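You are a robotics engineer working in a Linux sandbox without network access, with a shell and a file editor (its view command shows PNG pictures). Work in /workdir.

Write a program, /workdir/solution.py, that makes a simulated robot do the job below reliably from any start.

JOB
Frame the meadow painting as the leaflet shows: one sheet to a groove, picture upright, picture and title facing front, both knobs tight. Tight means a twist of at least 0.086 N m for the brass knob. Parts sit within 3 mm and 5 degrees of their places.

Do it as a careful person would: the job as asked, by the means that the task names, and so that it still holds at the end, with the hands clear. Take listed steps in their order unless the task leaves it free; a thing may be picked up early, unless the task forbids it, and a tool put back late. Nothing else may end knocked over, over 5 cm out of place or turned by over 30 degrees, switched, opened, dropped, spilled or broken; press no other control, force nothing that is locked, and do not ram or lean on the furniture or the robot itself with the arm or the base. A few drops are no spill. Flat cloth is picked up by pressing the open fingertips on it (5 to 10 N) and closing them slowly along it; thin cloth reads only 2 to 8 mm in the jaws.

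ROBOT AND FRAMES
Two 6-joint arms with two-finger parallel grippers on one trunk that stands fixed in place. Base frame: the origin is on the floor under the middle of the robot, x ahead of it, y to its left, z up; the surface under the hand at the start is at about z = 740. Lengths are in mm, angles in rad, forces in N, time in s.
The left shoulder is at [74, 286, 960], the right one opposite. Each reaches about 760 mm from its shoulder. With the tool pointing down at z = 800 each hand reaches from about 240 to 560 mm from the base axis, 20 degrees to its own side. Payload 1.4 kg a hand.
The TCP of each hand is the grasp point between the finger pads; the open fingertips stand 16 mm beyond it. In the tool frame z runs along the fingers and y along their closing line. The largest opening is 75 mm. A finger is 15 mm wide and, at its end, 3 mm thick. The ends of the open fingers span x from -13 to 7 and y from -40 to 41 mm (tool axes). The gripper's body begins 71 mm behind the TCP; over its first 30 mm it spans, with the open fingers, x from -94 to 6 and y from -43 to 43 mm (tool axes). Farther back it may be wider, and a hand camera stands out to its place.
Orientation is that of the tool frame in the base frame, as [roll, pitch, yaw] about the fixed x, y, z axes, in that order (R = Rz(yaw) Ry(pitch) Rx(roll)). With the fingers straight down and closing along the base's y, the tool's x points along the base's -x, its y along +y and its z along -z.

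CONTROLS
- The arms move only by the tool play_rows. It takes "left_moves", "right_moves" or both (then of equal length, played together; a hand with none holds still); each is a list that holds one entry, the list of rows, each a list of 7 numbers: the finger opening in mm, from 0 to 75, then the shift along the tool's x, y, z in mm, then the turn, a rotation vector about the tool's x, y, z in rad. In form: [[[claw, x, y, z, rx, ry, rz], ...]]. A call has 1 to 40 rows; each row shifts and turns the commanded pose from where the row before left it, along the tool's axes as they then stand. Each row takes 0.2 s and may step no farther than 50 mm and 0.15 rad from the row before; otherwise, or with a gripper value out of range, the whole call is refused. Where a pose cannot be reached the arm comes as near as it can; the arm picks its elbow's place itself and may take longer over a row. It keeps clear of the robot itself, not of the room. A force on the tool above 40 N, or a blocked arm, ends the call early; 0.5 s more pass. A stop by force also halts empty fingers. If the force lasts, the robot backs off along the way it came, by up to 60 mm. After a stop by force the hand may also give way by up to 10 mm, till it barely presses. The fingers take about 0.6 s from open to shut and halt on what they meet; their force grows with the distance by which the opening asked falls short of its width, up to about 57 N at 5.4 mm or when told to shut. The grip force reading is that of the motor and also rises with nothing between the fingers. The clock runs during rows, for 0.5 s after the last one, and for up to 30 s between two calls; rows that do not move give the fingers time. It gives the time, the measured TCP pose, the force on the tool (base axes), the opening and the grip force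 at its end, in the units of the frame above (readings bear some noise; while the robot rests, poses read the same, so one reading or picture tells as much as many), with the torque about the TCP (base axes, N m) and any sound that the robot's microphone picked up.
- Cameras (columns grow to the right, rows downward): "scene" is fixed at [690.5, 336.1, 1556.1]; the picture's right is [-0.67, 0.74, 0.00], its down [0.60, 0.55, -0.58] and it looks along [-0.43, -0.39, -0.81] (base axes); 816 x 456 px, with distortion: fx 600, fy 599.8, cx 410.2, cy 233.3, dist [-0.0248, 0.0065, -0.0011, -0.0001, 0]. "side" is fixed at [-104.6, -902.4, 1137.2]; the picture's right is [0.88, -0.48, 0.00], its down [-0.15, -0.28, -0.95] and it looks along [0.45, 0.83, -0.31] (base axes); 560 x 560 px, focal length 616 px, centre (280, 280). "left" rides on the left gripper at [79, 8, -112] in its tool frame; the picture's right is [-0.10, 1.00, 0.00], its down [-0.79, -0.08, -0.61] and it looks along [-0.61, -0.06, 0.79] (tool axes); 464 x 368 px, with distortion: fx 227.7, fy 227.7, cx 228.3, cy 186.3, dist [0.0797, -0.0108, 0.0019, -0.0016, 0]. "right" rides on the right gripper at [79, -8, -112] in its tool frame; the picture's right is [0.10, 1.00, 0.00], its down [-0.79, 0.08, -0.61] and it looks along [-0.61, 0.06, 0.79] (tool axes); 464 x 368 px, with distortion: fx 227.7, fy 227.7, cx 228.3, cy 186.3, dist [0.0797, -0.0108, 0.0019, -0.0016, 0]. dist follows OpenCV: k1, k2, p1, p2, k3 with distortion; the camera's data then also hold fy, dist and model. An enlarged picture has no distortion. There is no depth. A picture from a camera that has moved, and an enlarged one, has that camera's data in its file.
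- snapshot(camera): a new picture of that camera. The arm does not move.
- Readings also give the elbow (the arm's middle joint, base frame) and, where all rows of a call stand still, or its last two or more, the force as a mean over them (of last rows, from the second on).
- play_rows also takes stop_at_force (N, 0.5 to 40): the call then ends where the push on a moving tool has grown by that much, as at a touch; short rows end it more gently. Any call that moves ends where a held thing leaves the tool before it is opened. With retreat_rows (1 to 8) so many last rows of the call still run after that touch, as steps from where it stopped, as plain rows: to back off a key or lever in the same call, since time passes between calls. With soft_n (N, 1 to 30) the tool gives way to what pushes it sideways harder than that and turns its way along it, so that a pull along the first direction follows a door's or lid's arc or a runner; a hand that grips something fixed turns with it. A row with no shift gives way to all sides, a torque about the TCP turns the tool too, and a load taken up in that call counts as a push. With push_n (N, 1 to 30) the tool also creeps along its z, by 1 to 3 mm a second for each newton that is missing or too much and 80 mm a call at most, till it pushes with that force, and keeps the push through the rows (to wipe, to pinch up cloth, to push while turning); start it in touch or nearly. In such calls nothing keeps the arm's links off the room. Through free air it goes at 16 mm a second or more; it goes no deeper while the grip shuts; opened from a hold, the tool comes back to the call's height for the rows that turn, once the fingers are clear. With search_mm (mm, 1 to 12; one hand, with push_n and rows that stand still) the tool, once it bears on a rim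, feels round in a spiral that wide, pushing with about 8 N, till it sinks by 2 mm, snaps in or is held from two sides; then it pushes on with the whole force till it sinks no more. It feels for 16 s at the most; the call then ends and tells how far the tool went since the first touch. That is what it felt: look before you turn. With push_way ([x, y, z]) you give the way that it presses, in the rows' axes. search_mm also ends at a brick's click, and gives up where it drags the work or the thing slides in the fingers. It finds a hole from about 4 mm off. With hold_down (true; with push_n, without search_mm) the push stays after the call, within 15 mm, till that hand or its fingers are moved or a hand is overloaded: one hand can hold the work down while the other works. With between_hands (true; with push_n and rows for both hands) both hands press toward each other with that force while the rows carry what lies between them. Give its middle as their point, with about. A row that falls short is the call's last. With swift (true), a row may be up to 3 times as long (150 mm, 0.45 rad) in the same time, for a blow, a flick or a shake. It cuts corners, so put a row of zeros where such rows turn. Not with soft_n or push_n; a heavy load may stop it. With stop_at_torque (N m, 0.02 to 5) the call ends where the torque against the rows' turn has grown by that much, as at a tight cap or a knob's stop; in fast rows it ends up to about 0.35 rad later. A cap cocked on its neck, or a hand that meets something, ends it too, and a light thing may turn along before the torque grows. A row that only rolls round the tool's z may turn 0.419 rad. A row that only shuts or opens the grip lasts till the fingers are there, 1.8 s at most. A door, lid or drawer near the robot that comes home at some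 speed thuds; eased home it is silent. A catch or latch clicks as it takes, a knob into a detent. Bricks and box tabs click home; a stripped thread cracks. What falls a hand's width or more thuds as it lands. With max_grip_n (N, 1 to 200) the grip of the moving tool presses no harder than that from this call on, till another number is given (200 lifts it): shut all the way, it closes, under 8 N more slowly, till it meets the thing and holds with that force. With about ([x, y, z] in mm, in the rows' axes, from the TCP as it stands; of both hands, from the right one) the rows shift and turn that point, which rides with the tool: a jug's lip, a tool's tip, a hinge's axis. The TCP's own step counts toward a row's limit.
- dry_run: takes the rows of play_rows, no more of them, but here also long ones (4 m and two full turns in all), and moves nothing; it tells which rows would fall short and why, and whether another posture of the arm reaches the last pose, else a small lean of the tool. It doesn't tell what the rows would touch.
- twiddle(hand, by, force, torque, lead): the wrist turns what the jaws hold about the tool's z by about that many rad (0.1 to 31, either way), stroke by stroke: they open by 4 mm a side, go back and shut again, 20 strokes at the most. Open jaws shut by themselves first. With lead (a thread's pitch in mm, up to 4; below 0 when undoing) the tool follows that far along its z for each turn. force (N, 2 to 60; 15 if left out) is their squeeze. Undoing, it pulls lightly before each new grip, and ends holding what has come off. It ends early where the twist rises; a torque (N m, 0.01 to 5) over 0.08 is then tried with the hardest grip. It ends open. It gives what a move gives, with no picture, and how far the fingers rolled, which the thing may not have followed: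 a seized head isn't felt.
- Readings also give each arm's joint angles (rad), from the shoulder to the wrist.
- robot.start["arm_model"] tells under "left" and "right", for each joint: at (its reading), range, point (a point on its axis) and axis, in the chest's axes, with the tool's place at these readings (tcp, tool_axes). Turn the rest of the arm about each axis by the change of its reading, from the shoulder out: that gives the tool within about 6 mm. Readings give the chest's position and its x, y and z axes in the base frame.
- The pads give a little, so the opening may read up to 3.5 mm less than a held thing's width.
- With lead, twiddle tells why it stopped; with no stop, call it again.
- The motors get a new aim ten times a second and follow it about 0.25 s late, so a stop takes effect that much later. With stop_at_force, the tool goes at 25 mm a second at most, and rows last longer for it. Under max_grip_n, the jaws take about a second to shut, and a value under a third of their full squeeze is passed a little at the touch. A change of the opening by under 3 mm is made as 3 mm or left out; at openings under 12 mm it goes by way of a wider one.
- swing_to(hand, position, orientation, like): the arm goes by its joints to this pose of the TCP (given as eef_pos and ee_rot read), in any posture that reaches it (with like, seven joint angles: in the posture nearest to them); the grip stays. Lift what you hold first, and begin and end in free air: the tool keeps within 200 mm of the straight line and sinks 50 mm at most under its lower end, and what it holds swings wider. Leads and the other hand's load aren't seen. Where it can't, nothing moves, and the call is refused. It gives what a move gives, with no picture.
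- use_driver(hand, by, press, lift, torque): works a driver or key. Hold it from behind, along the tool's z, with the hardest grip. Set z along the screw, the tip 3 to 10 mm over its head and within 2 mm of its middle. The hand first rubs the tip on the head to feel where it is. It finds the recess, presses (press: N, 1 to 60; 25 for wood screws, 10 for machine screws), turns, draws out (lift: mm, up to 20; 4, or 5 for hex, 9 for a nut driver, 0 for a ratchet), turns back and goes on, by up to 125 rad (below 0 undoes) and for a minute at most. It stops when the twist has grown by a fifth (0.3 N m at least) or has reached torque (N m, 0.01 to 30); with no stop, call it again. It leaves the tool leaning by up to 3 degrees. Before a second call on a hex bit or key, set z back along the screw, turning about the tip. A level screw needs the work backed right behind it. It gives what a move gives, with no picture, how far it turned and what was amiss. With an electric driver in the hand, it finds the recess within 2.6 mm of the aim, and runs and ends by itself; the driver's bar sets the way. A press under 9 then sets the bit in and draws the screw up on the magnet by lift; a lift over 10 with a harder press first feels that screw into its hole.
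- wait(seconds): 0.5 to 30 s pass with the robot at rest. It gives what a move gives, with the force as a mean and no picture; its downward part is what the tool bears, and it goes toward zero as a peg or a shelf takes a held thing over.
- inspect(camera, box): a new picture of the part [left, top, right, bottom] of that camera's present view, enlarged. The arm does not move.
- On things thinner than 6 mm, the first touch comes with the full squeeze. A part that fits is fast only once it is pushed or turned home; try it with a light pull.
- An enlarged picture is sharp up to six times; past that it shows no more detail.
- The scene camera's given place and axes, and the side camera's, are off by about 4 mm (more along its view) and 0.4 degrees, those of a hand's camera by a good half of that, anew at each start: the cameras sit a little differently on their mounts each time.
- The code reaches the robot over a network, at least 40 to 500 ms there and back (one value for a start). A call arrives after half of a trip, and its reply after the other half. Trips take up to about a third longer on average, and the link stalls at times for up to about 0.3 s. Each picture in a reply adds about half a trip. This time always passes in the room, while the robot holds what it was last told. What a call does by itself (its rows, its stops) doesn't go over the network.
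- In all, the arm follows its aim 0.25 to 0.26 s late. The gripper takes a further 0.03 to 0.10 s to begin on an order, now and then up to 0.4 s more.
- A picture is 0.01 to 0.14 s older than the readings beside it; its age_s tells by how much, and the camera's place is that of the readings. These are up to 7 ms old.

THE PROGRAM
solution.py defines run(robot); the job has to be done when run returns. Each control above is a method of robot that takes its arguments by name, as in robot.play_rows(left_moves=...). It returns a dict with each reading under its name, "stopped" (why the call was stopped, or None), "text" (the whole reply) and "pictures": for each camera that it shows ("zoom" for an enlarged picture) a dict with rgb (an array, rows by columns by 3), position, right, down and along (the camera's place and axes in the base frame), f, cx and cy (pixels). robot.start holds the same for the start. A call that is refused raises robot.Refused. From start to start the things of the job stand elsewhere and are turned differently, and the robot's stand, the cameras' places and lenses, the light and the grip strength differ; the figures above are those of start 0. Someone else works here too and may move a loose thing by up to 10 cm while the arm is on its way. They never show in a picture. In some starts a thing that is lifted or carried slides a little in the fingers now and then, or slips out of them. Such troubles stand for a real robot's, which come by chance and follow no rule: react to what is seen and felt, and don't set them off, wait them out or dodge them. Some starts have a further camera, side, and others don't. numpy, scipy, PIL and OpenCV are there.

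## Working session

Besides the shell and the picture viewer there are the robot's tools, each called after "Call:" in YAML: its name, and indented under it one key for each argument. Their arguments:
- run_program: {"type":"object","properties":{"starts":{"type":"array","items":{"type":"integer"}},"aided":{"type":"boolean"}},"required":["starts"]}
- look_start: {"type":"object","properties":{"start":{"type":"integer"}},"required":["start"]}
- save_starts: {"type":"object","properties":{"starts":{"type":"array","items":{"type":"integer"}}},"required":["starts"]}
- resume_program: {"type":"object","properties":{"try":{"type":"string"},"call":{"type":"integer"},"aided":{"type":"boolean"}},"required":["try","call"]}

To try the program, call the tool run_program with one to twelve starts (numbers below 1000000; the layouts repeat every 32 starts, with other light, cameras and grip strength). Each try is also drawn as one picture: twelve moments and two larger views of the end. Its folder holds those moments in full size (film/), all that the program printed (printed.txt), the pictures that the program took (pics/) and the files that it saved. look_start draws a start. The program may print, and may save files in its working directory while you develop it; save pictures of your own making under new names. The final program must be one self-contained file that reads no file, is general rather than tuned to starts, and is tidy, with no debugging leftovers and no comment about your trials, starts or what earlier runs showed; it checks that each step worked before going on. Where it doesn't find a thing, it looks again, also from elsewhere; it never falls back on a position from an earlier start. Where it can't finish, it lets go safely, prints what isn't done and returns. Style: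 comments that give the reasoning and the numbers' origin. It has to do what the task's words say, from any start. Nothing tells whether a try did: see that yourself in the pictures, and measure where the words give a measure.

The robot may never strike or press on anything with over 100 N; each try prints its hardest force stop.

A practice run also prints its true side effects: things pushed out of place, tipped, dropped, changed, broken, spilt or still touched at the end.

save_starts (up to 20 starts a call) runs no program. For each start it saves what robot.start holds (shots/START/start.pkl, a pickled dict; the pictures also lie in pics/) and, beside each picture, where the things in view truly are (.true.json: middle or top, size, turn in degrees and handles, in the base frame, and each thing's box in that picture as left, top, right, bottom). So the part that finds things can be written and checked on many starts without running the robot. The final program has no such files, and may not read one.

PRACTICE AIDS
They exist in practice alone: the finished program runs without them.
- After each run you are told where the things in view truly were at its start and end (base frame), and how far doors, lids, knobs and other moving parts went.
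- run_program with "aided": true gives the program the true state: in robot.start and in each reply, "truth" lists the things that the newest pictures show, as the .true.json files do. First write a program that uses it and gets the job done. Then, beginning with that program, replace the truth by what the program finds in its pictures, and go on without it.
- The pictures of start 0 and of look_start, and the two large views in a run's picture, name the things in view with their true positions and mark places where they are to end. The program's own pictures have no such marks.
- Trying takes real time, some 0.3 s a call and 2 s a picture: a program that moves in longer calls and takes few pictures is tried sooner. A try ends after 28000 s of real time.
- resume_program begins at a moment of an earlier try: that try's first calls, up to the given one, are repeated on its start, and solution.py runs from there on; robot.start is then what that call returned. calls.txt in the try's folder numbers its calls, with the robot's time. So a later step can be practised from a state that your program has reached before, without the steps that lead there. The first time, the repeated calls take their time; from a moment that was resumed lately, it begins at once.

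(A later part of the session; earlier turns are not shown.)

View /workdir/runs/002_start0/film.png

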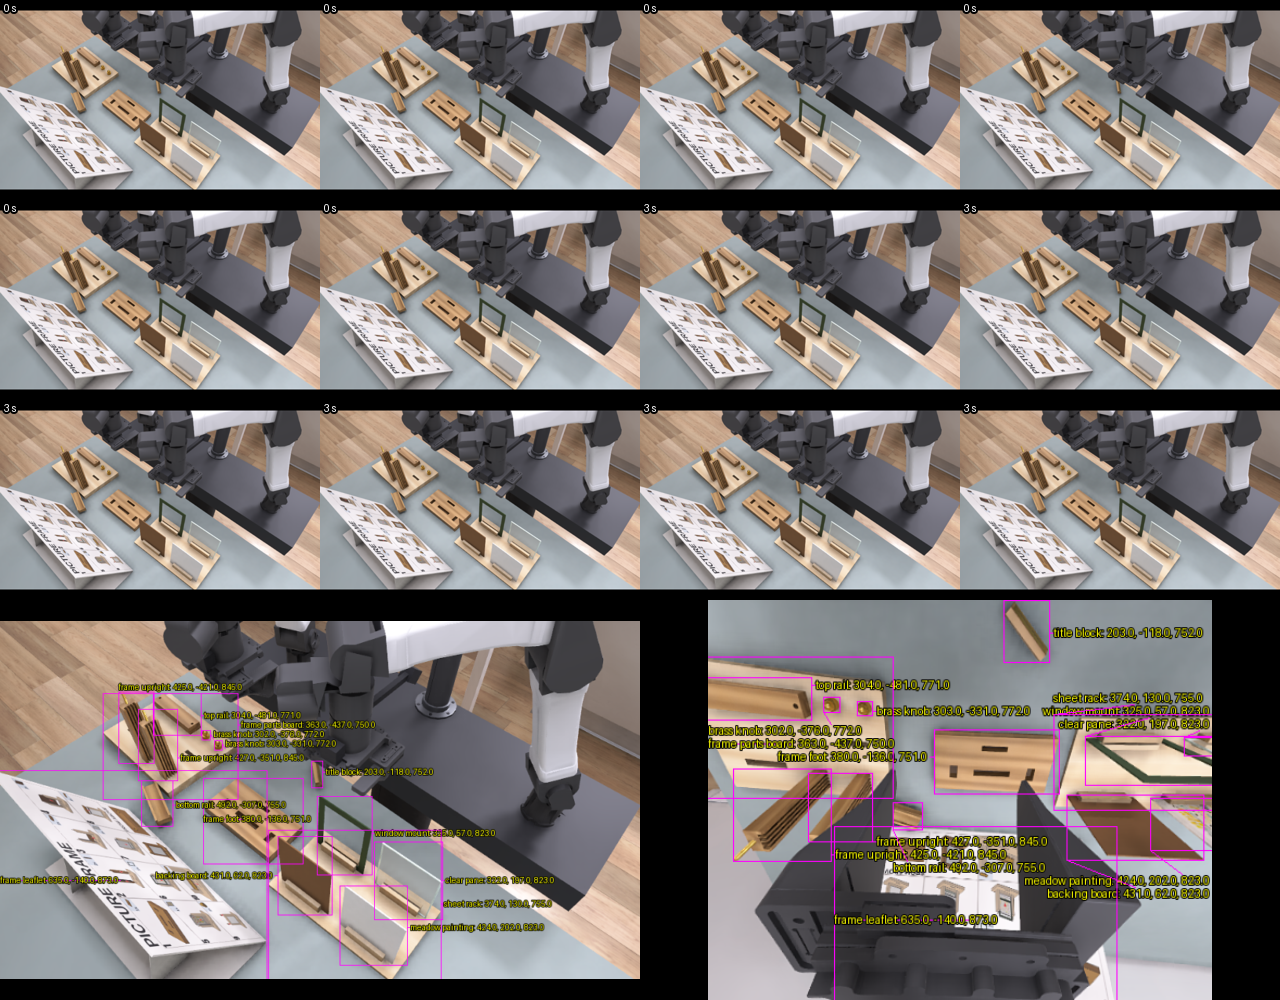

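View /workdir/runs/002_start0/z_side_leaf.png

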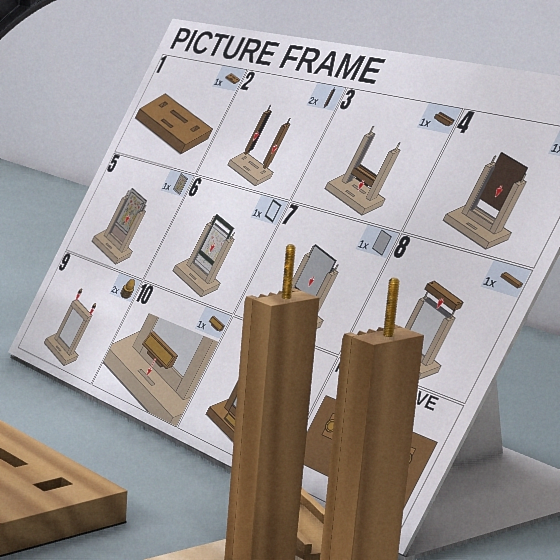

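View /workdir/runs/002_start0/z_scene_board.png

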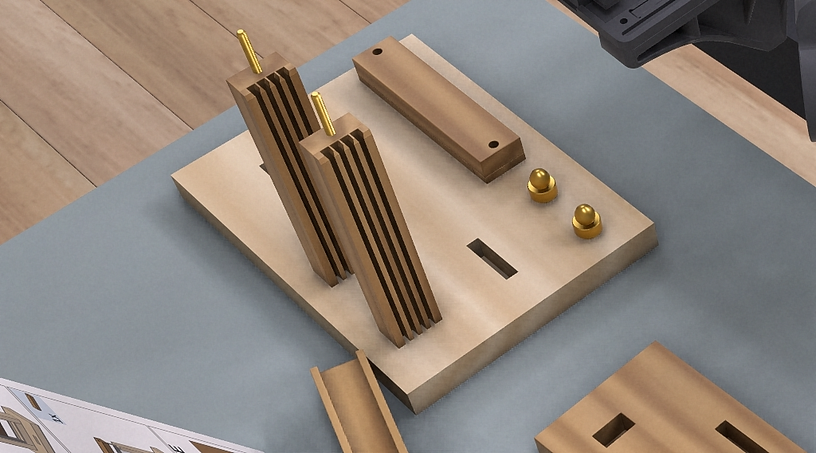

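View /workdir/runs/002_start0/z_scene_foot.png

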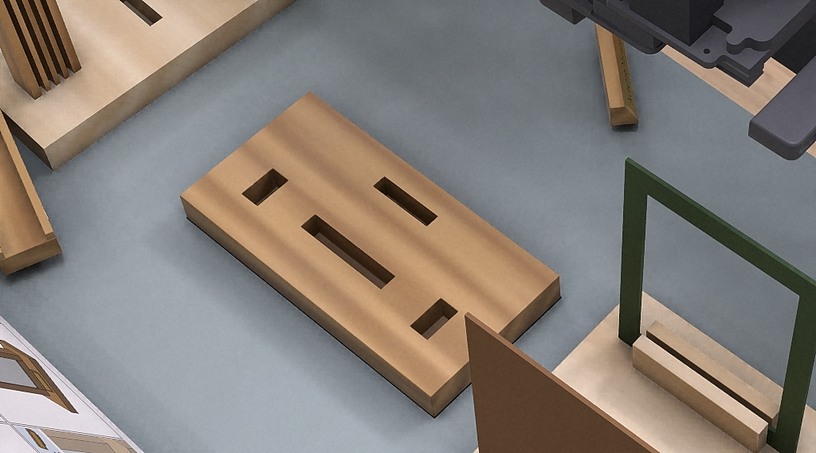

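View /workdir/runs/002_start0/z_side_board.png

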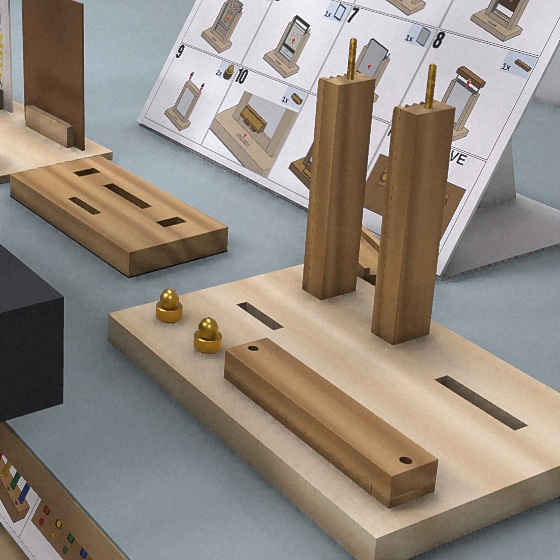

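View /workdir/runs/002_start0/z_side_rack.png

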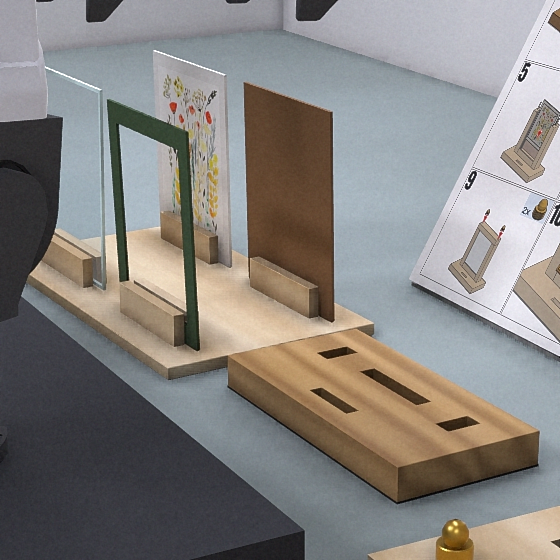

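```bash
cd /workdir; python3 -c "
from PIL import Image
import pickle
for k in range(2):
    W=Image.new('RGB',(816*2,456*3))
    for i in range(6):
        s=pickle.load(open(f'shots/{k*6+i+1}/start.pkl','rb'))
        W.paste(Image.fromarray(s['pictures']['scene']['rgb']),((i%2)*816,(i//2)*456))
    W.save(f'm{k}.png')
import json
for i in range(20):
    s=pickle.load(open(f'shots/{i}/start.pkl','rb'))
    print(i,list(s['pictures']),s['left_eef_pos'],s['right_eef_pos'],s['chest position'],s['pictures']['scene']['position'],s['pictures']['scene']['along'], s['pictures']['scene']['f'], s['pictures']['right']['f'])
    th={}
    for c in s['pictures']:
        for t in json.load(open(f'shots/{i}/pics/000_{c}.true.json'))['things']:
            th[(t['name'],tuple(t['centre']))]=t
    print('   ','; '.join(f\"{t['name']} {[int(x) for x in t['centre']]} {int(t['yaw'])}\"+(f\" t{t['tilt']}\" if t['tilt']>3 else '') for t in th.values()))
"
```

```text
0 ['scene', 'right', 'left', 'side'] [269.6, 45.4, 986.3] [278.8, -184.2, 1018.8] [0.1, 0.0, 960.1] [ 690.5  336.1 1556.1] [-0.4313 -0.391  -0.8131] 600.0 227.7
    frame foot [380, -136, 751] -88; frame upright [427, -351, 845] -91; frame upright [425, -421, 845] -91; bottom rail [492, -307, 755] 71; top rail [304, -481, 771] -91; title block [203, -118, 752] -130; clear pane [322, 197, 823] -87; window mount [325, 57, 823] -87; meadow painting [424, 202, 823] -87; backing board [431, 62, 823] -87; brass knob [303, -331, 772] -91; brass knob [302, -376, 772] -91; sheet rack [374, 130, 755] -87; frame parts board [363, -437, 750] -91; frame leaflet [635, -140, 873] -90
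1 ['scene', 'right', 'left', 'side'] [349.5, 186.4, 964.3] [260.1, -460.6, 1011.6] [-0.0, 0.1, 960.0] [ 801.6  547.6 1373. ] [-0.5618 -0.59   -0.5799] 541.2 227.7
    frame foot [458, -36, 751] -96; frame upright [498, -205, 845] -90; frame upright [498, -275, 845] -90; bottom rail [282, -385, 755] 98; top rail [378, -338, 771] -90; title block [287, -208, 752] -102; clear pane [381, 292, 823] -83; window mount [395, 152, 823] -83; meadow painting [482, 305, 823] -83; backing board [500, 166, 823] -83; brass knob [374, -188, 772] -90; brass knob [374, -233, 772] -90; sheet rack [438, 228, 755] -83; frame parts board [436, -293, 750] -90; frame leaflet [691, -11, 873] -90
2 ['scene', 'right', 'left', 'side'] [297.1, 149.8, 963.6] [260.0, -471.6, 962.7] [0.0, -0.1, 960.0] [ 864.9  415.3 1485.8] [-0.5439 -0.4617 -0.7007] 594.2 227.7
    frame foot [491, -113, 751] -81; frame upright [503, -297, 845] -89; frame upright [504, -367, 845] -89; bottom rail [592, -189, 755] -83; top rail [385, -432, 771] -89; title block [309, -135, 752] -70; clear pane [428, 235, 823] -78; window mount [452, 97, 823] -78; meadow painting [528, 256, 823] -78; backing board [556, 119, 823] -78; brass knob [378, -282, 772] -89; brass knob [379, -327, 772] -89; sheet rack [490, 177, 755] -78; frame parts board [442, -386, 750] -89
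3 ['scene', 'right', 'left', 'side'] [301.2, 143.2, 964.3] [265.6, -461.1, 961.7] [-0.0, -0.0, 960.1] [  439.8 -1085.7  1690.1] [ 0.0009  0.7812 -0.6243] 600.0 227.7
    frame foot [512, -26, 751] -82; frame upright [534, -208, 845] -93; frame upright [530, -278, 845] -93; bottom rail [584, -392, 760] -55 t14; top rail [407, -335, 771] -93; title block [305, -262, 752] 10; clear pane [419, 316, 823] -88; window mount [421, 176, 823] -88; meadow painting [522, 320, 823] -88; backing board [527, 180, 823] -88; brass knob [411, -185, 772] -93; brass knob [409, -230, 772] -93; sheet rack [471, 248, 755] -88; frame parts board [468, -293, 750] -93
4 ['scene', 'right', 'left', 'side'] [318.6, 234.6, 1015.8] [298.4, -405.1, 962.1] [-0.0, 0.1, 960.0] [ 849.5  515.7 1552. ] [-0.5326 -0.4193 -0.7352] 600.0 227.7
    frame foot [459, 77, 751] -94; frame upright [482, -96, 845] -82; frame upright [492, -166, 845] -82; bottom rail [582, -221, 756] 127 t90; top rail [382, -245, 771] -82; title block [549, 79, 752] -105; clear pane [345, 417, 823] -82; window mount [360, 278, 823] -82; meadow painting [446, 431, 823] -82; backing board [465, 292, 823] -82; brass knob [357, -97, 772] -82; brass knob [363, -142, 772] -82; sheet rack [403, 354, 755] -82; frame parts board [433, -192, 750] -82; frame leaflet [678, 80, 873] -90
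5 ['scene', 'right', 'left', 'side'] [291.4, 164.0, 1022.8] [290.9, -419.1, 996.6] [0.0, 0.1, 960.1] [ 329.8  759.  1434.9] [ 0.0712 -0.7622 -0.6434] 599.4 227.7
    frame foot [504, 16, 751] -102; frame upright [547, -206, 845] -100; frame upright [535, -275, 845] -100; bottom rail [364, -113, 755] 173; top rail [406, -317, 771] -100; title block [343, -44, 752] -10; clear pane [422, 351, 823] -93; window mount [411, 212, 823] -93; meadow painting [524, 346, 823] -93; backing board [517, 206, 823] -93; brass knob [428, -168, 772] -100; brass knob [420, -213, 772] -100; frame parts board [471, -282, 750] -100; sheet rack [467, 279, 755] -93
6 ['scene', 'right', 'left', 'side'] [264.8, 65.2, 964.4] [325.9, -222.4, 1009.6] [-0.1, -0.0, 960.0] [-296.2 -634.4 1396.8] [ 0.6864  0.4979 -0.5301] 600.0 227.7
    frame foot [414, -136, 751] -109; frame upright [440, -307, 845] -81; frame upright [451, -377, 845] -81; bottom rail [228, -351, 755] 79; top rail [343, -458, 771] -81; title block [227, -240, 752] 134; clear pane [296, 203, 823] -86; window mount [302, 63, 823] -86; meadow painting [398, 210, 823] -86; backing board [407, 70, 823] -86; brass knob [315, -310, 772] -81; brass knob [322, -355, 772] -81; sheet rack [349, 136, 755] -86; frame parts board [393, -404, 750] -81; frame leaflet [642, -148, 873] -92
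7 ['scene', 'right', 'left', 'side'] [294.8, 157.8, 1010.5] [276.5, -439.2, 962.8] [0.0, -0.0, 960.0] [ 821.8  195.6 1572.3] [-0.5854 -0.2218 -0.7798] 530.0 227.7
    frame foot [382, -61, 751] -83; frame upright [403, -249, 845] -88; frame upright [405, -319, 845] -88; bottom rail [245, -129, 755] -25; top rail [287, -386, 771] -88; title block [248, 7, 752] -161; clear pane [339, 291, 823] -89; window mount [338, 151, 823] -89; meadow painting [441, 293, 823] -89; backing board [444, 153, 823] -89; brass knob [279, -236, 772] -88; brass knob [280, -281, 772] -88; frame parts board [344, -339, 750] -88; sheet rack [389, 222, 755] -89; frame leaflet [630, -11, 873] -90
8 ['scene', 'right', 'left', 'side'] [335.5, 208.5, 964.1] [308.7, -125.8, 964.2] [0.1, -0.1, 960.1] [ 827.2  325.6 1629.5] [-0.4868 -0.3064 -0.818 ] 600.0 227.7
    frame foot [442, 3, 751] -101; frame upright [477, -182, 845] -90; frame upright [477, -252, 845] -90; bottom rail [553, -301, 755] -71; top rail [357, -315, 771] -90; title block [270, -220, 752] -23; clear pane [380, 339, 823] -88; window mount [381, 199, 823] -88; meadow painting [482, 343, 823] -88; backing board [488, 203, 823] -88; brass knob [353, -165, 772] -90; brass knob [353, -210, 772] -90; sheet rack [432, 271, 755] -88; frame parts board [415, -270, 750] -90; frame leaflet [675, -11, 873] -90
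9 ['scene', 'right', 'left', 'side'] [286.9, 168.2, 1012.0] [287.7, -422.6, 961.2] [0.2, 0.1, 959.9] [ 971.   328.8 1495.8] [-0.6623 -0.2864 -0.6924] 534.2 227.7
    frame foot [495, 17, 751] -99; frame upright [555, -163, 845] -97; frame upright [546, -232, 845] -97; bottom rail [336, -229, 755] -100; top rail [419, -280, 771] -97; title block [305, 39, 752] -160; clear pane [423, 385, 823] -100; window mount [395, 248, 823] -100; meadow painting [523, 368, 823] -100; backing board [499, 230, 823] -100; brass knob [434, -130, 772] -97; brass knob [428, -175, 772] -97; frame parts board [482, -242, 750] -97; sheet rack [459, 308, 755] -100
10 ['scene', 'right', 'left', 'side'] [282.9, 177.1, 997.2] [308.0, -127.7, 964.1] [0.1, 0.1, 960.1] [ 885.4 -102.1 1603.5] [-0.5619  0.1153 -0.8191] 599.7 227.7
    frame foot [453, -22, 751] -83; frame upright [463, -199, 845] -81; frame upright [473, -268, 845] -81; bottom rail [277, -312, 754] 61 t39; top rail [365, -349, 771] -81; title block [267, -69, 752] -97; clear pane [372, 308, 823] -72; window mount [410, 173, 823] -72; meadow painting [469, 338, 823] -72; backing board [511, 205, 823] -72; brass knob [338, -201, 772] -81; brass knob [345, -246, 772] -81; frame parts board [415, -296, 750] -81; sheet rack [439, 255, 755] -72; frame leaflet [690, -69, 873] -95
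11 ['scene', 'right', 'left', 'side'] [312.4, 115.1, 964.7] [260.3, -460.9, 1015.2] [-0.1, -0.0, 959.9] [ 883.1  236.2 1615.3] [-0.543  -0.256  -0.7998] 592.2 227.7
    frame foot [435, -67, 751] -91; frame upright [460, -231, 845] -89; frame upright [462, -301, 845] -89; bottom rail [550, -348, 755] 97; top rail [343, -367, 771] -89; title block [297, -41, 752] 79; clear pane [396, 323, 823] -105; window mount [356, 188, 823] -105; meadow painting [495, 297, 823] -105; backing board [459, 161, 823] -105; brass knob [336, -217, 772] -89; brass knob [337, -262, 772] -89; sheet rack [425, 243, 755] -105; frame parts board [400, -320, 750] -89; frame leaflet [693, -39, 873] -92
12 ['scene', 'right', 'left', 'side'] [272.6, 20.3, 964.9] [282.6, -176.1, 1028.9] [-0.0, 0.0, 959.9] [ 825.7 -656.5 1487.3] [-0.5524  0.4949 -0.6708] 437.9 227.7
    frame foot [379, -122, 751] -93; frame upright [451, -348, 845] -88; frame upright [453, -418, 845] -88; bottom rail [439, -501, 766] -88; top rail [335, -485, 771] -88; title block [239, -191, 752] -178; clear pane [302, 218, 823] -97; window mount [281, 80, 823] -97; meadow painting [404, 206, 823] -97; backing board [387, 67, 823] -97; brass knob [326, -335, 772] -88; brass knob [328, -380, 772] -88; sheet rack [342, 143, 755] -97; frame parts board [392, -438, 750] -88; frame leaflet [627, -142, 873] -97
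13 ['scene', 'right', 'left', 'side'] [304.0, 139.7, 964.5] [318.5, -101.5, 964.1] [0.1, -0.0, 960.1] [ 547.3 -859.5 1434.1] [-0.1903  0.7372 -0.6484] 426.2 227.7
    frame foot [447, -16, 751] -81; frame upright [467, -234, 845] -88; frame upright [469, -304, 845] -88; bottom rail [529, -451, 754] -114 t39; top rail [351, -371, 771] -88; title block [294, -136, 752] 170; clear pane [390, 327, 823] -96; window mount [372, 188, 823] -96; meadow painting [492, 316, 823] -96; backing board [477, 177, 823] -96; brass knob [342, -221, 772] -88; brass knob [344, -266, 772] -88; sheet rack [431, 252, 755] -96; frame parts board [407, -324, 750] -88; frame leaflet [675, -40, 873] -88
14 ['scene', 'right', 'left', 'side'] [269.9, 195.6, 1027.9] [270.6, -34.1, 964.3] [0.0, -0.1, 959.8] [ 453.5 -713.2 1405.7] [-0.0683  0.7835 -0.6177] 452.0 227.7
    frame foot [438, 34, 751] -92; frame upright [474, -151, 845] -92; frame upright [471, -221, 845] -92; bottom rail [542, -264, 755] -105; top rail [349, -279, 771] -92; title block [333, -8, 752] -46; clear pane [362, 392, 823] -71; window mount [404, 259, 823] -71; meadow painting [459, 426, 823] -71; backing board [505, 294, 823] -71; brass knob [351, -129, 772] -92; brass knob [349, -174, 772] -92; frame parts board [409, -237, 750] -92; sheet rack [431, 342, 755] -71; frame leaflet [676, 72, 873] -89
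15 ['scene', 'right', 'left', 'side'] [265.4, 64.4, 964.1] [290.2, -165.4, 1021.9] [0.2, -0.0, 960.1] [ 744.   415.  1472.6] [-0.4576 -0.5413 -0.7054] 546.6 227.7
    frame foot [445, -140, 751] -90; frame upright [505, -336, 845] -102; frame upright [490, -404, 845] -102; bottom rail [337, -230, 759] 117 t13; top rail [359, -441, 771] -102; title block [282, -53, 752] 73; clear pane [378, 185, 823] -78; window mount [404, 48, 823] -78; meadow painting [478, 207, 823] -78; backing board [508, 70, 823] -78; brass knob [387, -293, 772] -102; brass knob [377, -337, 772] -102; sheet rack [441, 127, 755] -78; frame parts board [426, -409, 750] -102; frame leaflet [690, -144, 873] -85
16 ['scene', 'right', 'left', 'side'] [320.5, 94.9, 964.0] [238.9, -491.2, 963.5] [0.1, 0.0, 960.0] [  173.5 -1128.1  1651.5] [ 0.1901  0.7561 -0.6262] 600.0 227.7
    frame foot [545, -140, 751] -90; frame upright [562, -340, 845] -84; frame upright [569, -410, 845] -84; bottom rail [367, -324, 755] 75; top rail [456, -485, 771] -84; title block [528, -265, 752] -6; clear pane [453, 193, 823] -79; window mount [477, 55, 823] -79; meadow painting [554, 213, 823] -79; backing board [581, 76, 823] -79; brass knob [437, -336, 772] -84; brass knob [441, -380, 772] -84; sheet rack [515, 134, 755] -79; frame parts board [509, -434, 750] -84
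17 ['scene', 'right', 'left', 'side'] [309.8, 241.0, 963.6] [287.8, -423.3, 1004.1] [-0.1, 0.0, 960.1] [ 923.7  352.9 1631.4] [-0.5722 -0.2994 -0.7635] 577.6 227.7
    frame foot [419, 53, 751] -94; frame upright [462, -151, 845] -96; frame upright [455, -220, 845] -96; bottom rail [477, -398, 754] -151 t39; top rail [329, -270, 771] -96; title block [273, -64, 752] 179; clear pane [373, 398, 823] -76; window mount [404, 261, 823] -76; meadow painting [472, 423, 823] -76; backing board [507, 287, 823] -76; brass knob [340, -121, 772] -96; brass knob [336, -165, 772] -96; sheet rack [438, 342, 755] -76; frame parts board [391, -232, 750] -96; frame leaflet [691, 40, 873] -91
18 ['scene', 'right', 'left', 'side'] [373.9, 198.4, 963.8] [282.9, -431.6, 1015.3] [0.0, 0.0, 959.9] [ 758.8  377.  1561.1] [-0.5359 -0.3759 -0.756 ] 549.7 227.7
    frame foot [406, -53, 751] -82; frame upright [427, -232, 845] -90; frame upright [427, -302, 845] -90; bottom rail [261, -151, 755] 169; top rail [307, -365, 771] -90; title block [510, -300, 752] 45; clear pane [306, 324, 823] -83; window mount [319, 185, 823] -83; meadow painting [407, 337, 823] -83; backing board [425, 198, 823] -83; brass knob [303, -215, 772] -90; brass knob [303, -260, 772] -90; sheet rack [363, 261, 755] -83; frame parts board [365, -320, 750] -90; frame leaflet [625, -40, 873] -89
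19 ['scene', 'right', 'left', 'side'] [254.5, 99.1, 1020.6] [336.2, -207.0, 964.1] [0.0, 0.1, 960.0] [ 442.9  658.8 1353.4] [-0.1593 -0.8027 -0.5748] 577.7 227.7
    frame foot [444, -118, 751] -81; frame upright [524, -352, 845] -102; frame upright [509, -420, 845] -102; bottom rail [318, -300, 756] -161 t90; top rail [378, -456, 771] -102; title block [328, -65, 752] 81; clear pane [400, 238, 823] -97; window mount [380, 100, 823] -97; meadow painting [502, 226, 823] -97; backing board [486, 87, 823] -97; brass knob [407, -308, 772] -102; brass knob [397, -353, 772] -102; frame parts board [445, -424, 750] -102; sheet rack [441, 163, 755] -97; frame leaflet [691, -155, 873] -91
```

View /workdir/m0.png

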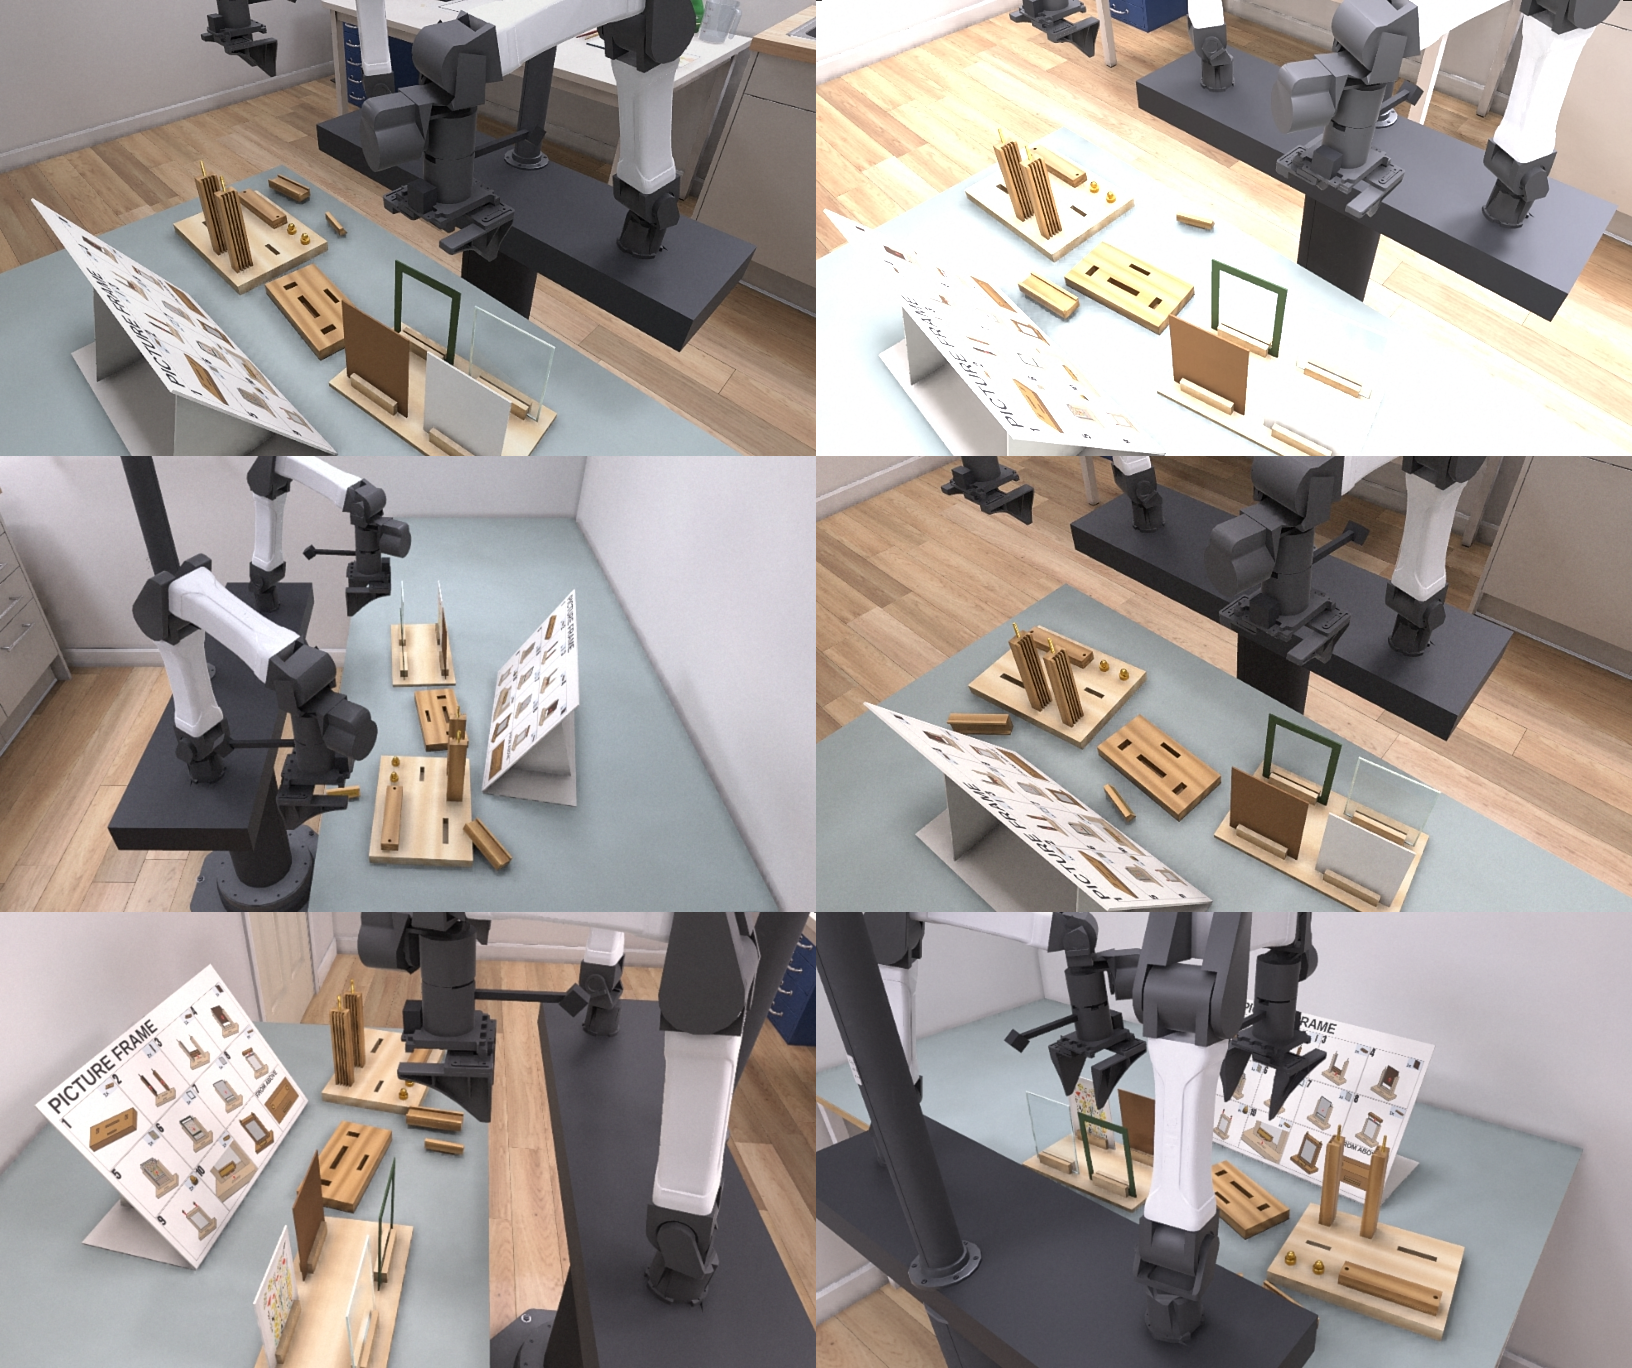

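```bash
cd /workdir; cat > solution.py <<'EOF'
import numpy as np
from PIL import Image
def run(robot):
    def z(cam, box, name):
        r = robot.inspect(camera=cam, box=box)
        p = r['pictures']['zoom']
        Image.fromarray(p['rgb']).save(name+'.png')
    for i,(x,y) in enumerate([(70,170),(140,120),(190,85),(110,220),(180,170),(220,135),(160,270),(210,210),(240,165)]):
        z('scene',[x-50,y-10,x+86,y+66],'z%d'%i)
EOF
```

```text
(no output)
```

Call:
run_program:
  starts: [5]
  aided: true

```text
start 5: the program ran to its end; ended at 5 s after 9 calls; force stops 0; side effects: none; picture: runs/003_start5/film.png
truly, at the start (base frame, mm): frame foot middle [504.0, 16.0, 751.0], turned -102.0 degrees; frame upright middle [547.0, -206.0, 845.0], turned -100.0 degrees; frame upright middle [535.0, -275.0, 845.0], turned -100.0 degrees; bottom rail middle [364.0, -113.0, 755.0], turned 173.0 degrees; top rail middle [406.0, -317.0, 771.0], turned -100.0 degrees; title block middle [343.0, -44.0, 752.0], turned -10.0 degrees; clear pane middle [422.0, 351.0, 823.0], turned -93.0 degrees; window mount middle [411.0, 212.0, 823.0], turned -93.0 degrees; meadow painting middle [524.0, 346.0, 823.0], turned -93.0 degrees; backing board middle [517.0, 206.0, 823.0], turned -93.0 degrees; brass knob middle [428.0, -168.0, 772.0], turned -100.0 degrees; brass knob middle [420.0, -213.0, 772.0], turned -100.0 degrees; frame parts board middle [471.0, -282.0, 750.0], turned -100.0 degrees; sheet rack middle [467.0, 279.0, 755.0], turned -93.0 degrees
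truly, at the end (base frame, mm): frame foot middle [504.0, 16.0, 751.0], turned -102.0 degrees; frame upright middle [547.0, -206.0, 845.0], turned -100.0 degrees; frame upright middle [535.0, -275.0, 845.0], turned -100.0 degrees; bottom rail middle [364.0, -113.0, 755.0], turned 173.0 degrees; top rail middle [406.0, -317.0, 771.0], turned -100.0 degrees; title block middle [343.0, -44.0, 752.0], turned -10.0 degrees; clear pane middle [422.0, 351.0, 823.0], turned -93.0 degrees; window mount middle [411.0, 212.0, 823.0], turned -93.0 degrees; meadow painting middle [524.0, 346.0, 823.0], turned -93.0 degrees; backing board middle [517.0, 206.0, 823.0], turned -93.0 degrees; brass knob middle [428.0, -168.0, 772.0], turned -100.0 degrees; brass knob middle [420.0, -213.0, 772.0], turned -100.0 degrees; frame parts board middle [471.0, -282.0, 750.0], turned -100.0 degrees; sheet rack middle [467.0, 279.0, 755.0], turned -93.0 degrees
```

```bash
cd /workdir; python3 -c "
from PIL import Image
W=Image.new('RGB',(816*2,456*3))
for i,k in enumerate([0,1,2,3,5,7]):
    W.paste(Image.open(f'runs/003_start5/z{k}.png'),((i%2)*816,(i//2)*456))
W.save('m0.png')"
```

```text
(no output)
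```

View /workdir/m0.png

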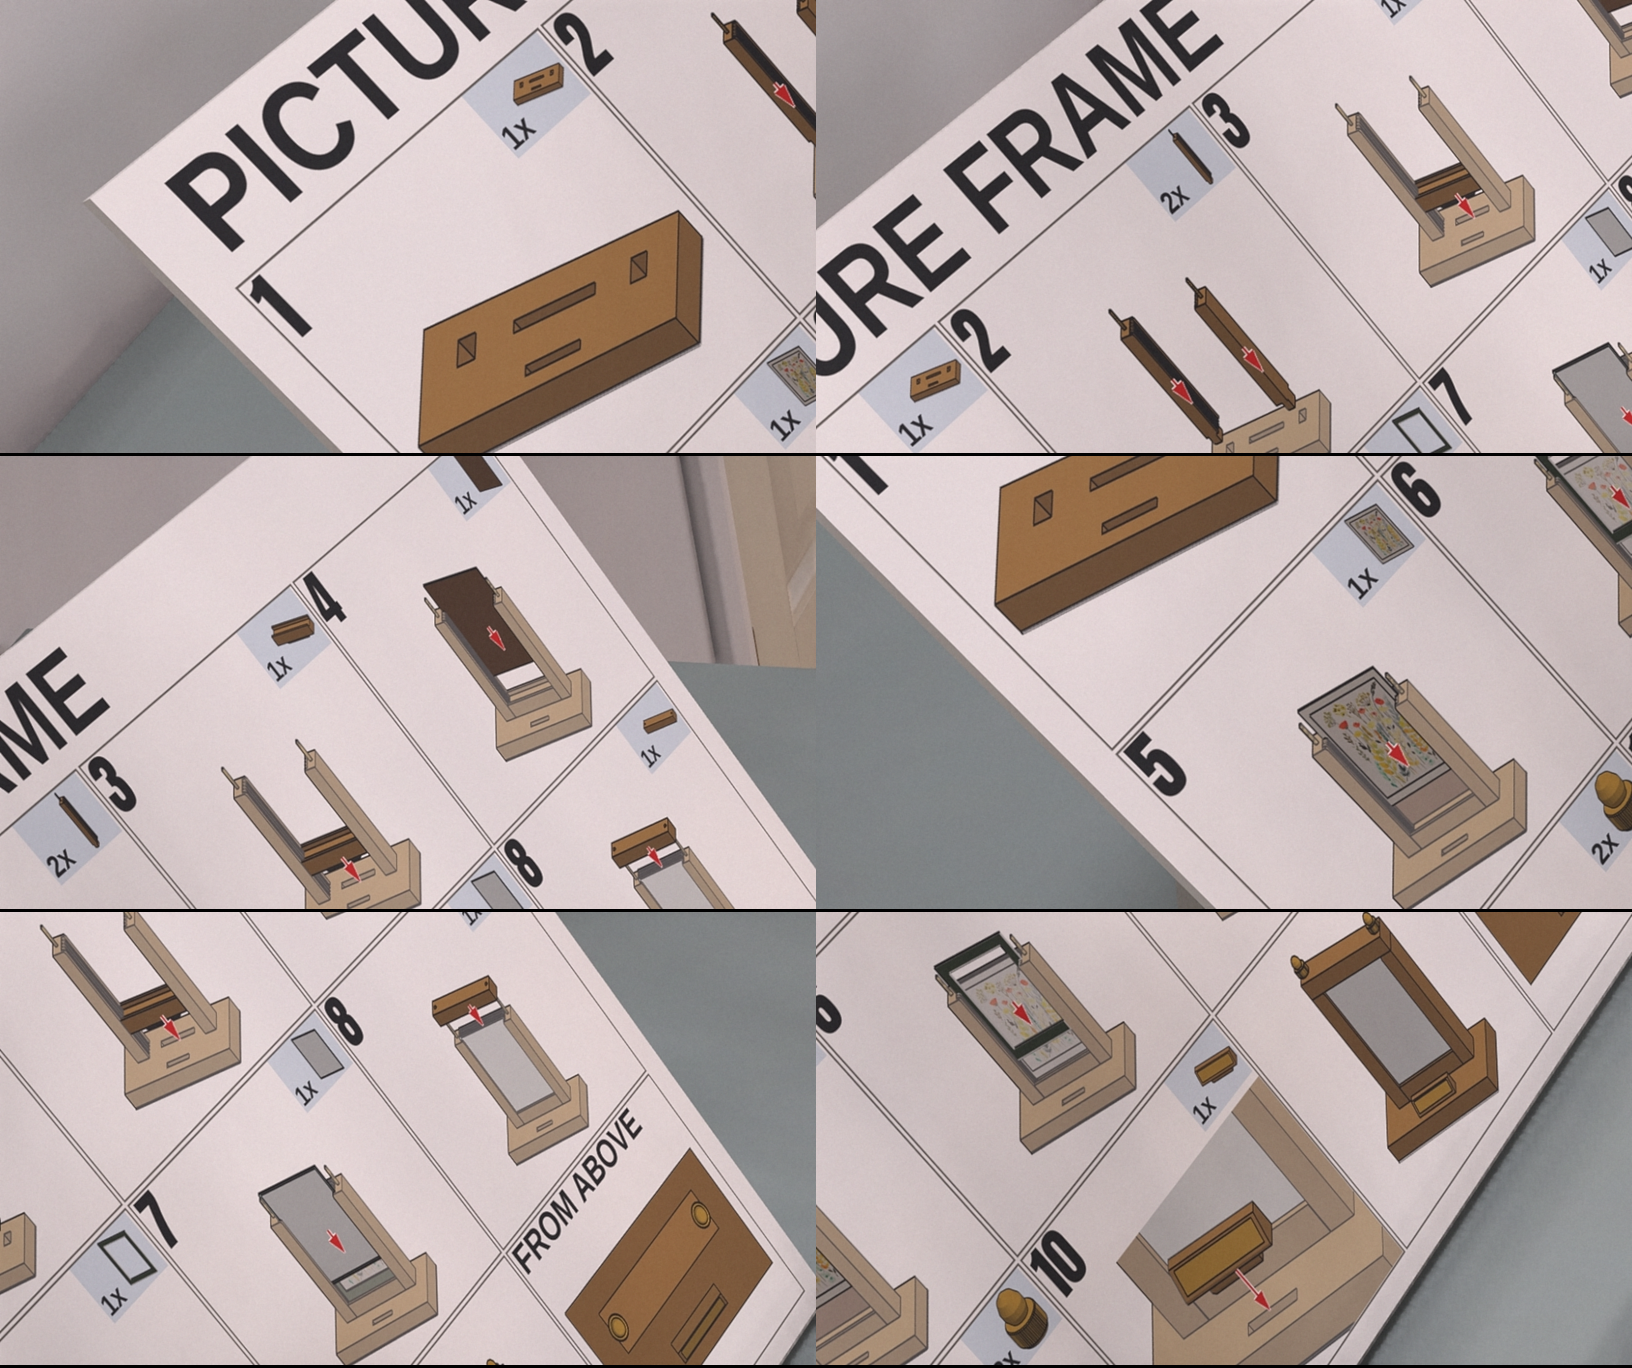

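```bash
mkdir -p /workdir/dev; cd /workdir
cat > dev/lib0.py <<'EOF'
import numpy as np, pickle, time
from scipy.spatial.transform import Rotation as Rot
from PIL import Image
np.set_printoptions(precision=2, suppress=True, linewidth=200)
def rv(v): return Rot.from_rotvec(v).as_matrix()
def rlog(R): return Rot.from_matrix(R).as_rotvec()
def T_(R=np.eye(3),p=(0,0,0)):
    T=np.eye(4);T[:3,:3]=R;T[:3,3]=p;return T
def pose(r,h): return T_(Rot.from_euler('xyz',r[h+'_ee_rot']).as_matrix(), r[h+'_eef_pos'])
DOWN=np.diag([-1.,1,-1])
def rows_between(A,B,claw,step=30,ang=0.12,n=None):
    d=B[:3,3]-A[:3,3]; w=rlog(A[:3,:3].T@B[:3,:3])
    if n is None: n=max(1,int(np.ceil(max(np.linalg.norm(d)/step,np.linalg.norm(w)/ang))))
    rows=[];R=A[:3,:3].copy()
    for i in range(n):
        rows.append([float(claw)]+list(map(float,R.T@d/n))+list(map(float,w/n)))
        R=R@rv(w/n)
    return rows
EOF
cat dev/lib0.py > solution.py; cat >> solution.py <<'EOF'
def run(robot):
    r=robot.start
    T0=pose(r,'right')
    def go(rows,tag,**k):
        t=time.time()
        r=robot.play_rows(right_moves=[rows],**k)
        T=pose(r,'right')
        print(tag,'t',r['time_s'],'d',T[:3,3]-T0[:3,3],'rot',np.degrees(rlog(T[:3,:3]@T0[:3,:3].T)),'F',r['right_contact_force'],r['right_ft_torque'],r['stopped'],list(r['pictures']),round(time.time()-t,2))
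        return r
    r=go([[75,0,0,0,0,0,0]],'zero')
    print(r['text']); print(r.keys())
    r=go([[75,0,0,0,0,0,0]],'zero')
    for i in range(10): go([[75,-1,0,0,0,0,0]],'x+1')
    for i in range(10): go([[75,1,0,0,0,0,0]],'x-1')
    for i in range(8): go([[75,0,1,0,0,0,0]],'y+1')
    for i in range(8): go([[75,0,-1,0,0,0,0]],'y-1')
    for i in range(8): go([[75,0,0,-1,0,0,0]],'z+1')
    for i in range(8): go([[75,0,0,1,0,0,0]],'z-1')
    go([[75,-20,0,0,0,0,0]]*5,'x+100')
    go([[75,0,0,0,0,0,0]],'zero')
    go([[75,0,0,0,0,0,0]],'zero')
    go([[75,20,0,0,0,0,0]]*5,'x-100')
    go([[75,0,0,0,0,0,0]],'zero')
    go([[75,0,0,-20,0,0,0]]*5,'z+100')
    go([[75,0,0,0,0,0,0]],'zero')
    go([[75,0,0,20,0,0,0]]*5,'z-100')
    go([[75,0,0,0,0,0,0]],'zero')
    r=robot.wait(seconds=2);print(r['text'])
    r=robot.dry_run(right_moves=[[[75,-500,0,0,0,0,0]]]);print(r)
    r=robot.snapshot(camera='right');print(r['text'],r.keys())
EOF
```

```text
(no output)
```

Call:
run_program:
  starts: [0]
  aided: true

```text
start 0: the program ran to its end; ended at 58 s after 66 calls; force stops 0; side effects: none; picture: runs/004_start0/film.png
truly, at the start (base frame, mm): frame foot middle [380.0, -136.0, 751.0], turned -88.0 degrees; frame upright middle [427.0, -351.0, 845.0], turned -91.0 degrees; frame upright middle [425.0, -421.0, 845.0], turned -91.0 degrees; bottom rail middle [492.0, -307.0, 755.0], turned 71.0 degrees; top rail middle [304.0, -481.0, 771.0], turned -91.0 degrees; title block middle [203.0, -118.0, 752.0], turned -130.0 degrees; clear pane middle [322.0, 197.0, 823.0], turned -87.0 degrees; window mount middle [325.0, 57.0, 823.0], turned -87.0 degrees; meadow painting middle [424.0, 202.0, 823.0], turned -87.0 degrees; backing board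 middle [431.0, 62.0, 823.0], turned -87.0 degrees; brass knob middle [303.0, -331.0, 772.0], turned -91.0 degrees; brass knob middle [302.0, -376.0, 772.0], turned -91.0 degrees; sheet rack middle [374.0, 130.0, 755.0], turned -87.0 degrees; frame parts board middle [363.0, -437.0, 750.0], turned -91.0 degrees; frame leaflet middle [635.0, -140.0, 873.0], turned -90.0 degrees
truly, at the end (base frame, mm): frame foot middle [380.0, -136.0, 751.0], turned -88.0 degrees; frame upright middle [427.0, -351.0, 845.0], turned -91.0 degrees; frame upright middle [425.0, -421.0, 845.0], turned -91.0 degrees; bottom rail middle [492.0, -307.0, 755.0], turned 71.0 degrees; top rail middle [304.0, -481.0, 771.0], turned -91.0 degrees; title block middle [203.0, -118.0, 752.0], turned -130.0 degrees; clear pane middle [322.0, 197.0, 823.0], turned -87.0 degrees; window mount middle [325.0, 57.0, 823.0], turned -87.0 degrees; meadow painting middle [424.0, 202.0, 823.0], turned -87.0 degrees; backing board middle [431.0, 62.0, 823.0], turned -87.0 degrees; brass knob middle [303.0, -331.0, 772.0], turned -91.0 degrees; brass knob middle [302.0, -376.0, 772.0], turned -91.0 degrees; sheet rack middle [374.0, 130.0, 755.0], turned -87.0 degrees; frame parts board middle [363.0, -437.0, 750.0], turned -91.0 degrees; frame leaflet middle [635.0, -140.0, 873.0], turned -90.0 degrees
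short by 285.0 mm and 0.0 rad; no clear posture reaches the last pose from here)', 'right hand would fall short': 'row 1 (row 1: joint 4 at its end (1 is at the shoulder); short by 285.0 mm and 0.0 rad; no clear posture reaches the last pose from here)', 'truth': [{'name': 'frame foot', 'centre': [380.0, -136.0, 751.0], 'size': [190.0, 96.0, 22.0], 'yaw': -88.0, 'tilt': 0, 'foot_top_z': [740.0, 762.0]}, {'name': 'frame upright', 'centre': [427.0, -351.0, 845.0], 'size': [20.0, 32.0, 201.0], 'yaw': -91.0, 'tilt': 0, 'foot_top_z': [745.0, 946.0]}, {'name': 'frame upright', 'centre': [425.0, -421.0, 845.0], 'size': [20.0, 32.0, 201.0], 'yaw': -91.0, 'tilt': 0, 'foot_top_z': [745.0, 946.0]}, {'name': 'bottom rail', 'centre': [492.0, -307.0, 755.0], 'size': [101.0, 32.0, 30.0], 'yaw': 71.0, 'tilt': 0, 'foot_top_z': [740.0, 770.0]}, {'name': 'top rail', 'centre': [304.0, -481.0, 771.0], 'size': [142.0, 32.0, 20.0], 'yaw': -91.0, 'tilt': 0, 'foot_top_z': [761.0, 781.0]}, {'name': 'title block', 'centre': [203.0, -118.0, 752.0], 'size': [68.0, 16.0, 24.0], 'yaw': -130.0, 'tilt': 0, 'foot_top_z': [740.0, 764.0]}, {'name': 'clear pane', 'centre': [322.0, 197.0, 823.0], 'size': [112.0, 2.0, 148.0], 'yaw': -87.0, 'tilt': 1, 'foot_top_z': [749.0, 897.0]}, {'name': 'window mount', 'centre': [325.0, 57.0, 823.0], 'size': [112.0, 2.0, 148.0], 'yaw': -87.0, 'tilt': 2, 'foot_top_z': [749.0, 897.0]}, {'name': 'meadow painting', 'centre': [424.0, 202.0, 823.0], 'size': [112.0, 2.0, 148.0], 'yaw': -87.0, 'tilt': 1, 'foot_top_z': [749.0, 897.0]}, {'name': 'backing board', 'centre': [431.0, 62.0, 823.0], 'size': [112.0, 2.0, 148.0], 'yaw': -87.0, 'tilt': 1, 'foot_top_z': [749.0, 897.0]}, {'name': 'brass knob', 'centre': [303.0, -331.0, 772.0], 'size': [18.0, 18.0, 22.0], 'yaw': -91.0, 'tilt':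 0, 'foot_top_z': [761.0, 782.0]}, {'name': 'brass knob', 'centre': [302.0, -376.0, 772.0], 'size': [18.0, 18.0, 22.0], 'yaw': -91.0, 'tilt': 0, 'foot_top_z': [761.0, 782.0]}, {'name': 'sheet rack', 'centre': [374.0, 130.0, 755.0], 'size': [280.0, 160.0, 31.0], 'yaw': -87.0, 'tilt': 0, 'foot_top_z': [740.0, 771.0]}, {'name': 'frame parts board', 'centre': [363.0, -437.0, 750.0], 'size': [260.0, 190.0, 21.0], 'yaw': -91.0, 'tilt': 0, 'foot_top_z': [740.0, 761.0]}, {'name': 'frame leaflet', 'centre': [635.0, -140.0, 873.0], 'size': [420.0, 193.0, 265.0], 'yaw': -90.0, 'tilt': 0, 'foot_top_z': [740.0, 1005.0]}], 'pictures': {}}
taken dict_keys(['stopped', 'text', 'taken', 'truth', 'pictures'])
```

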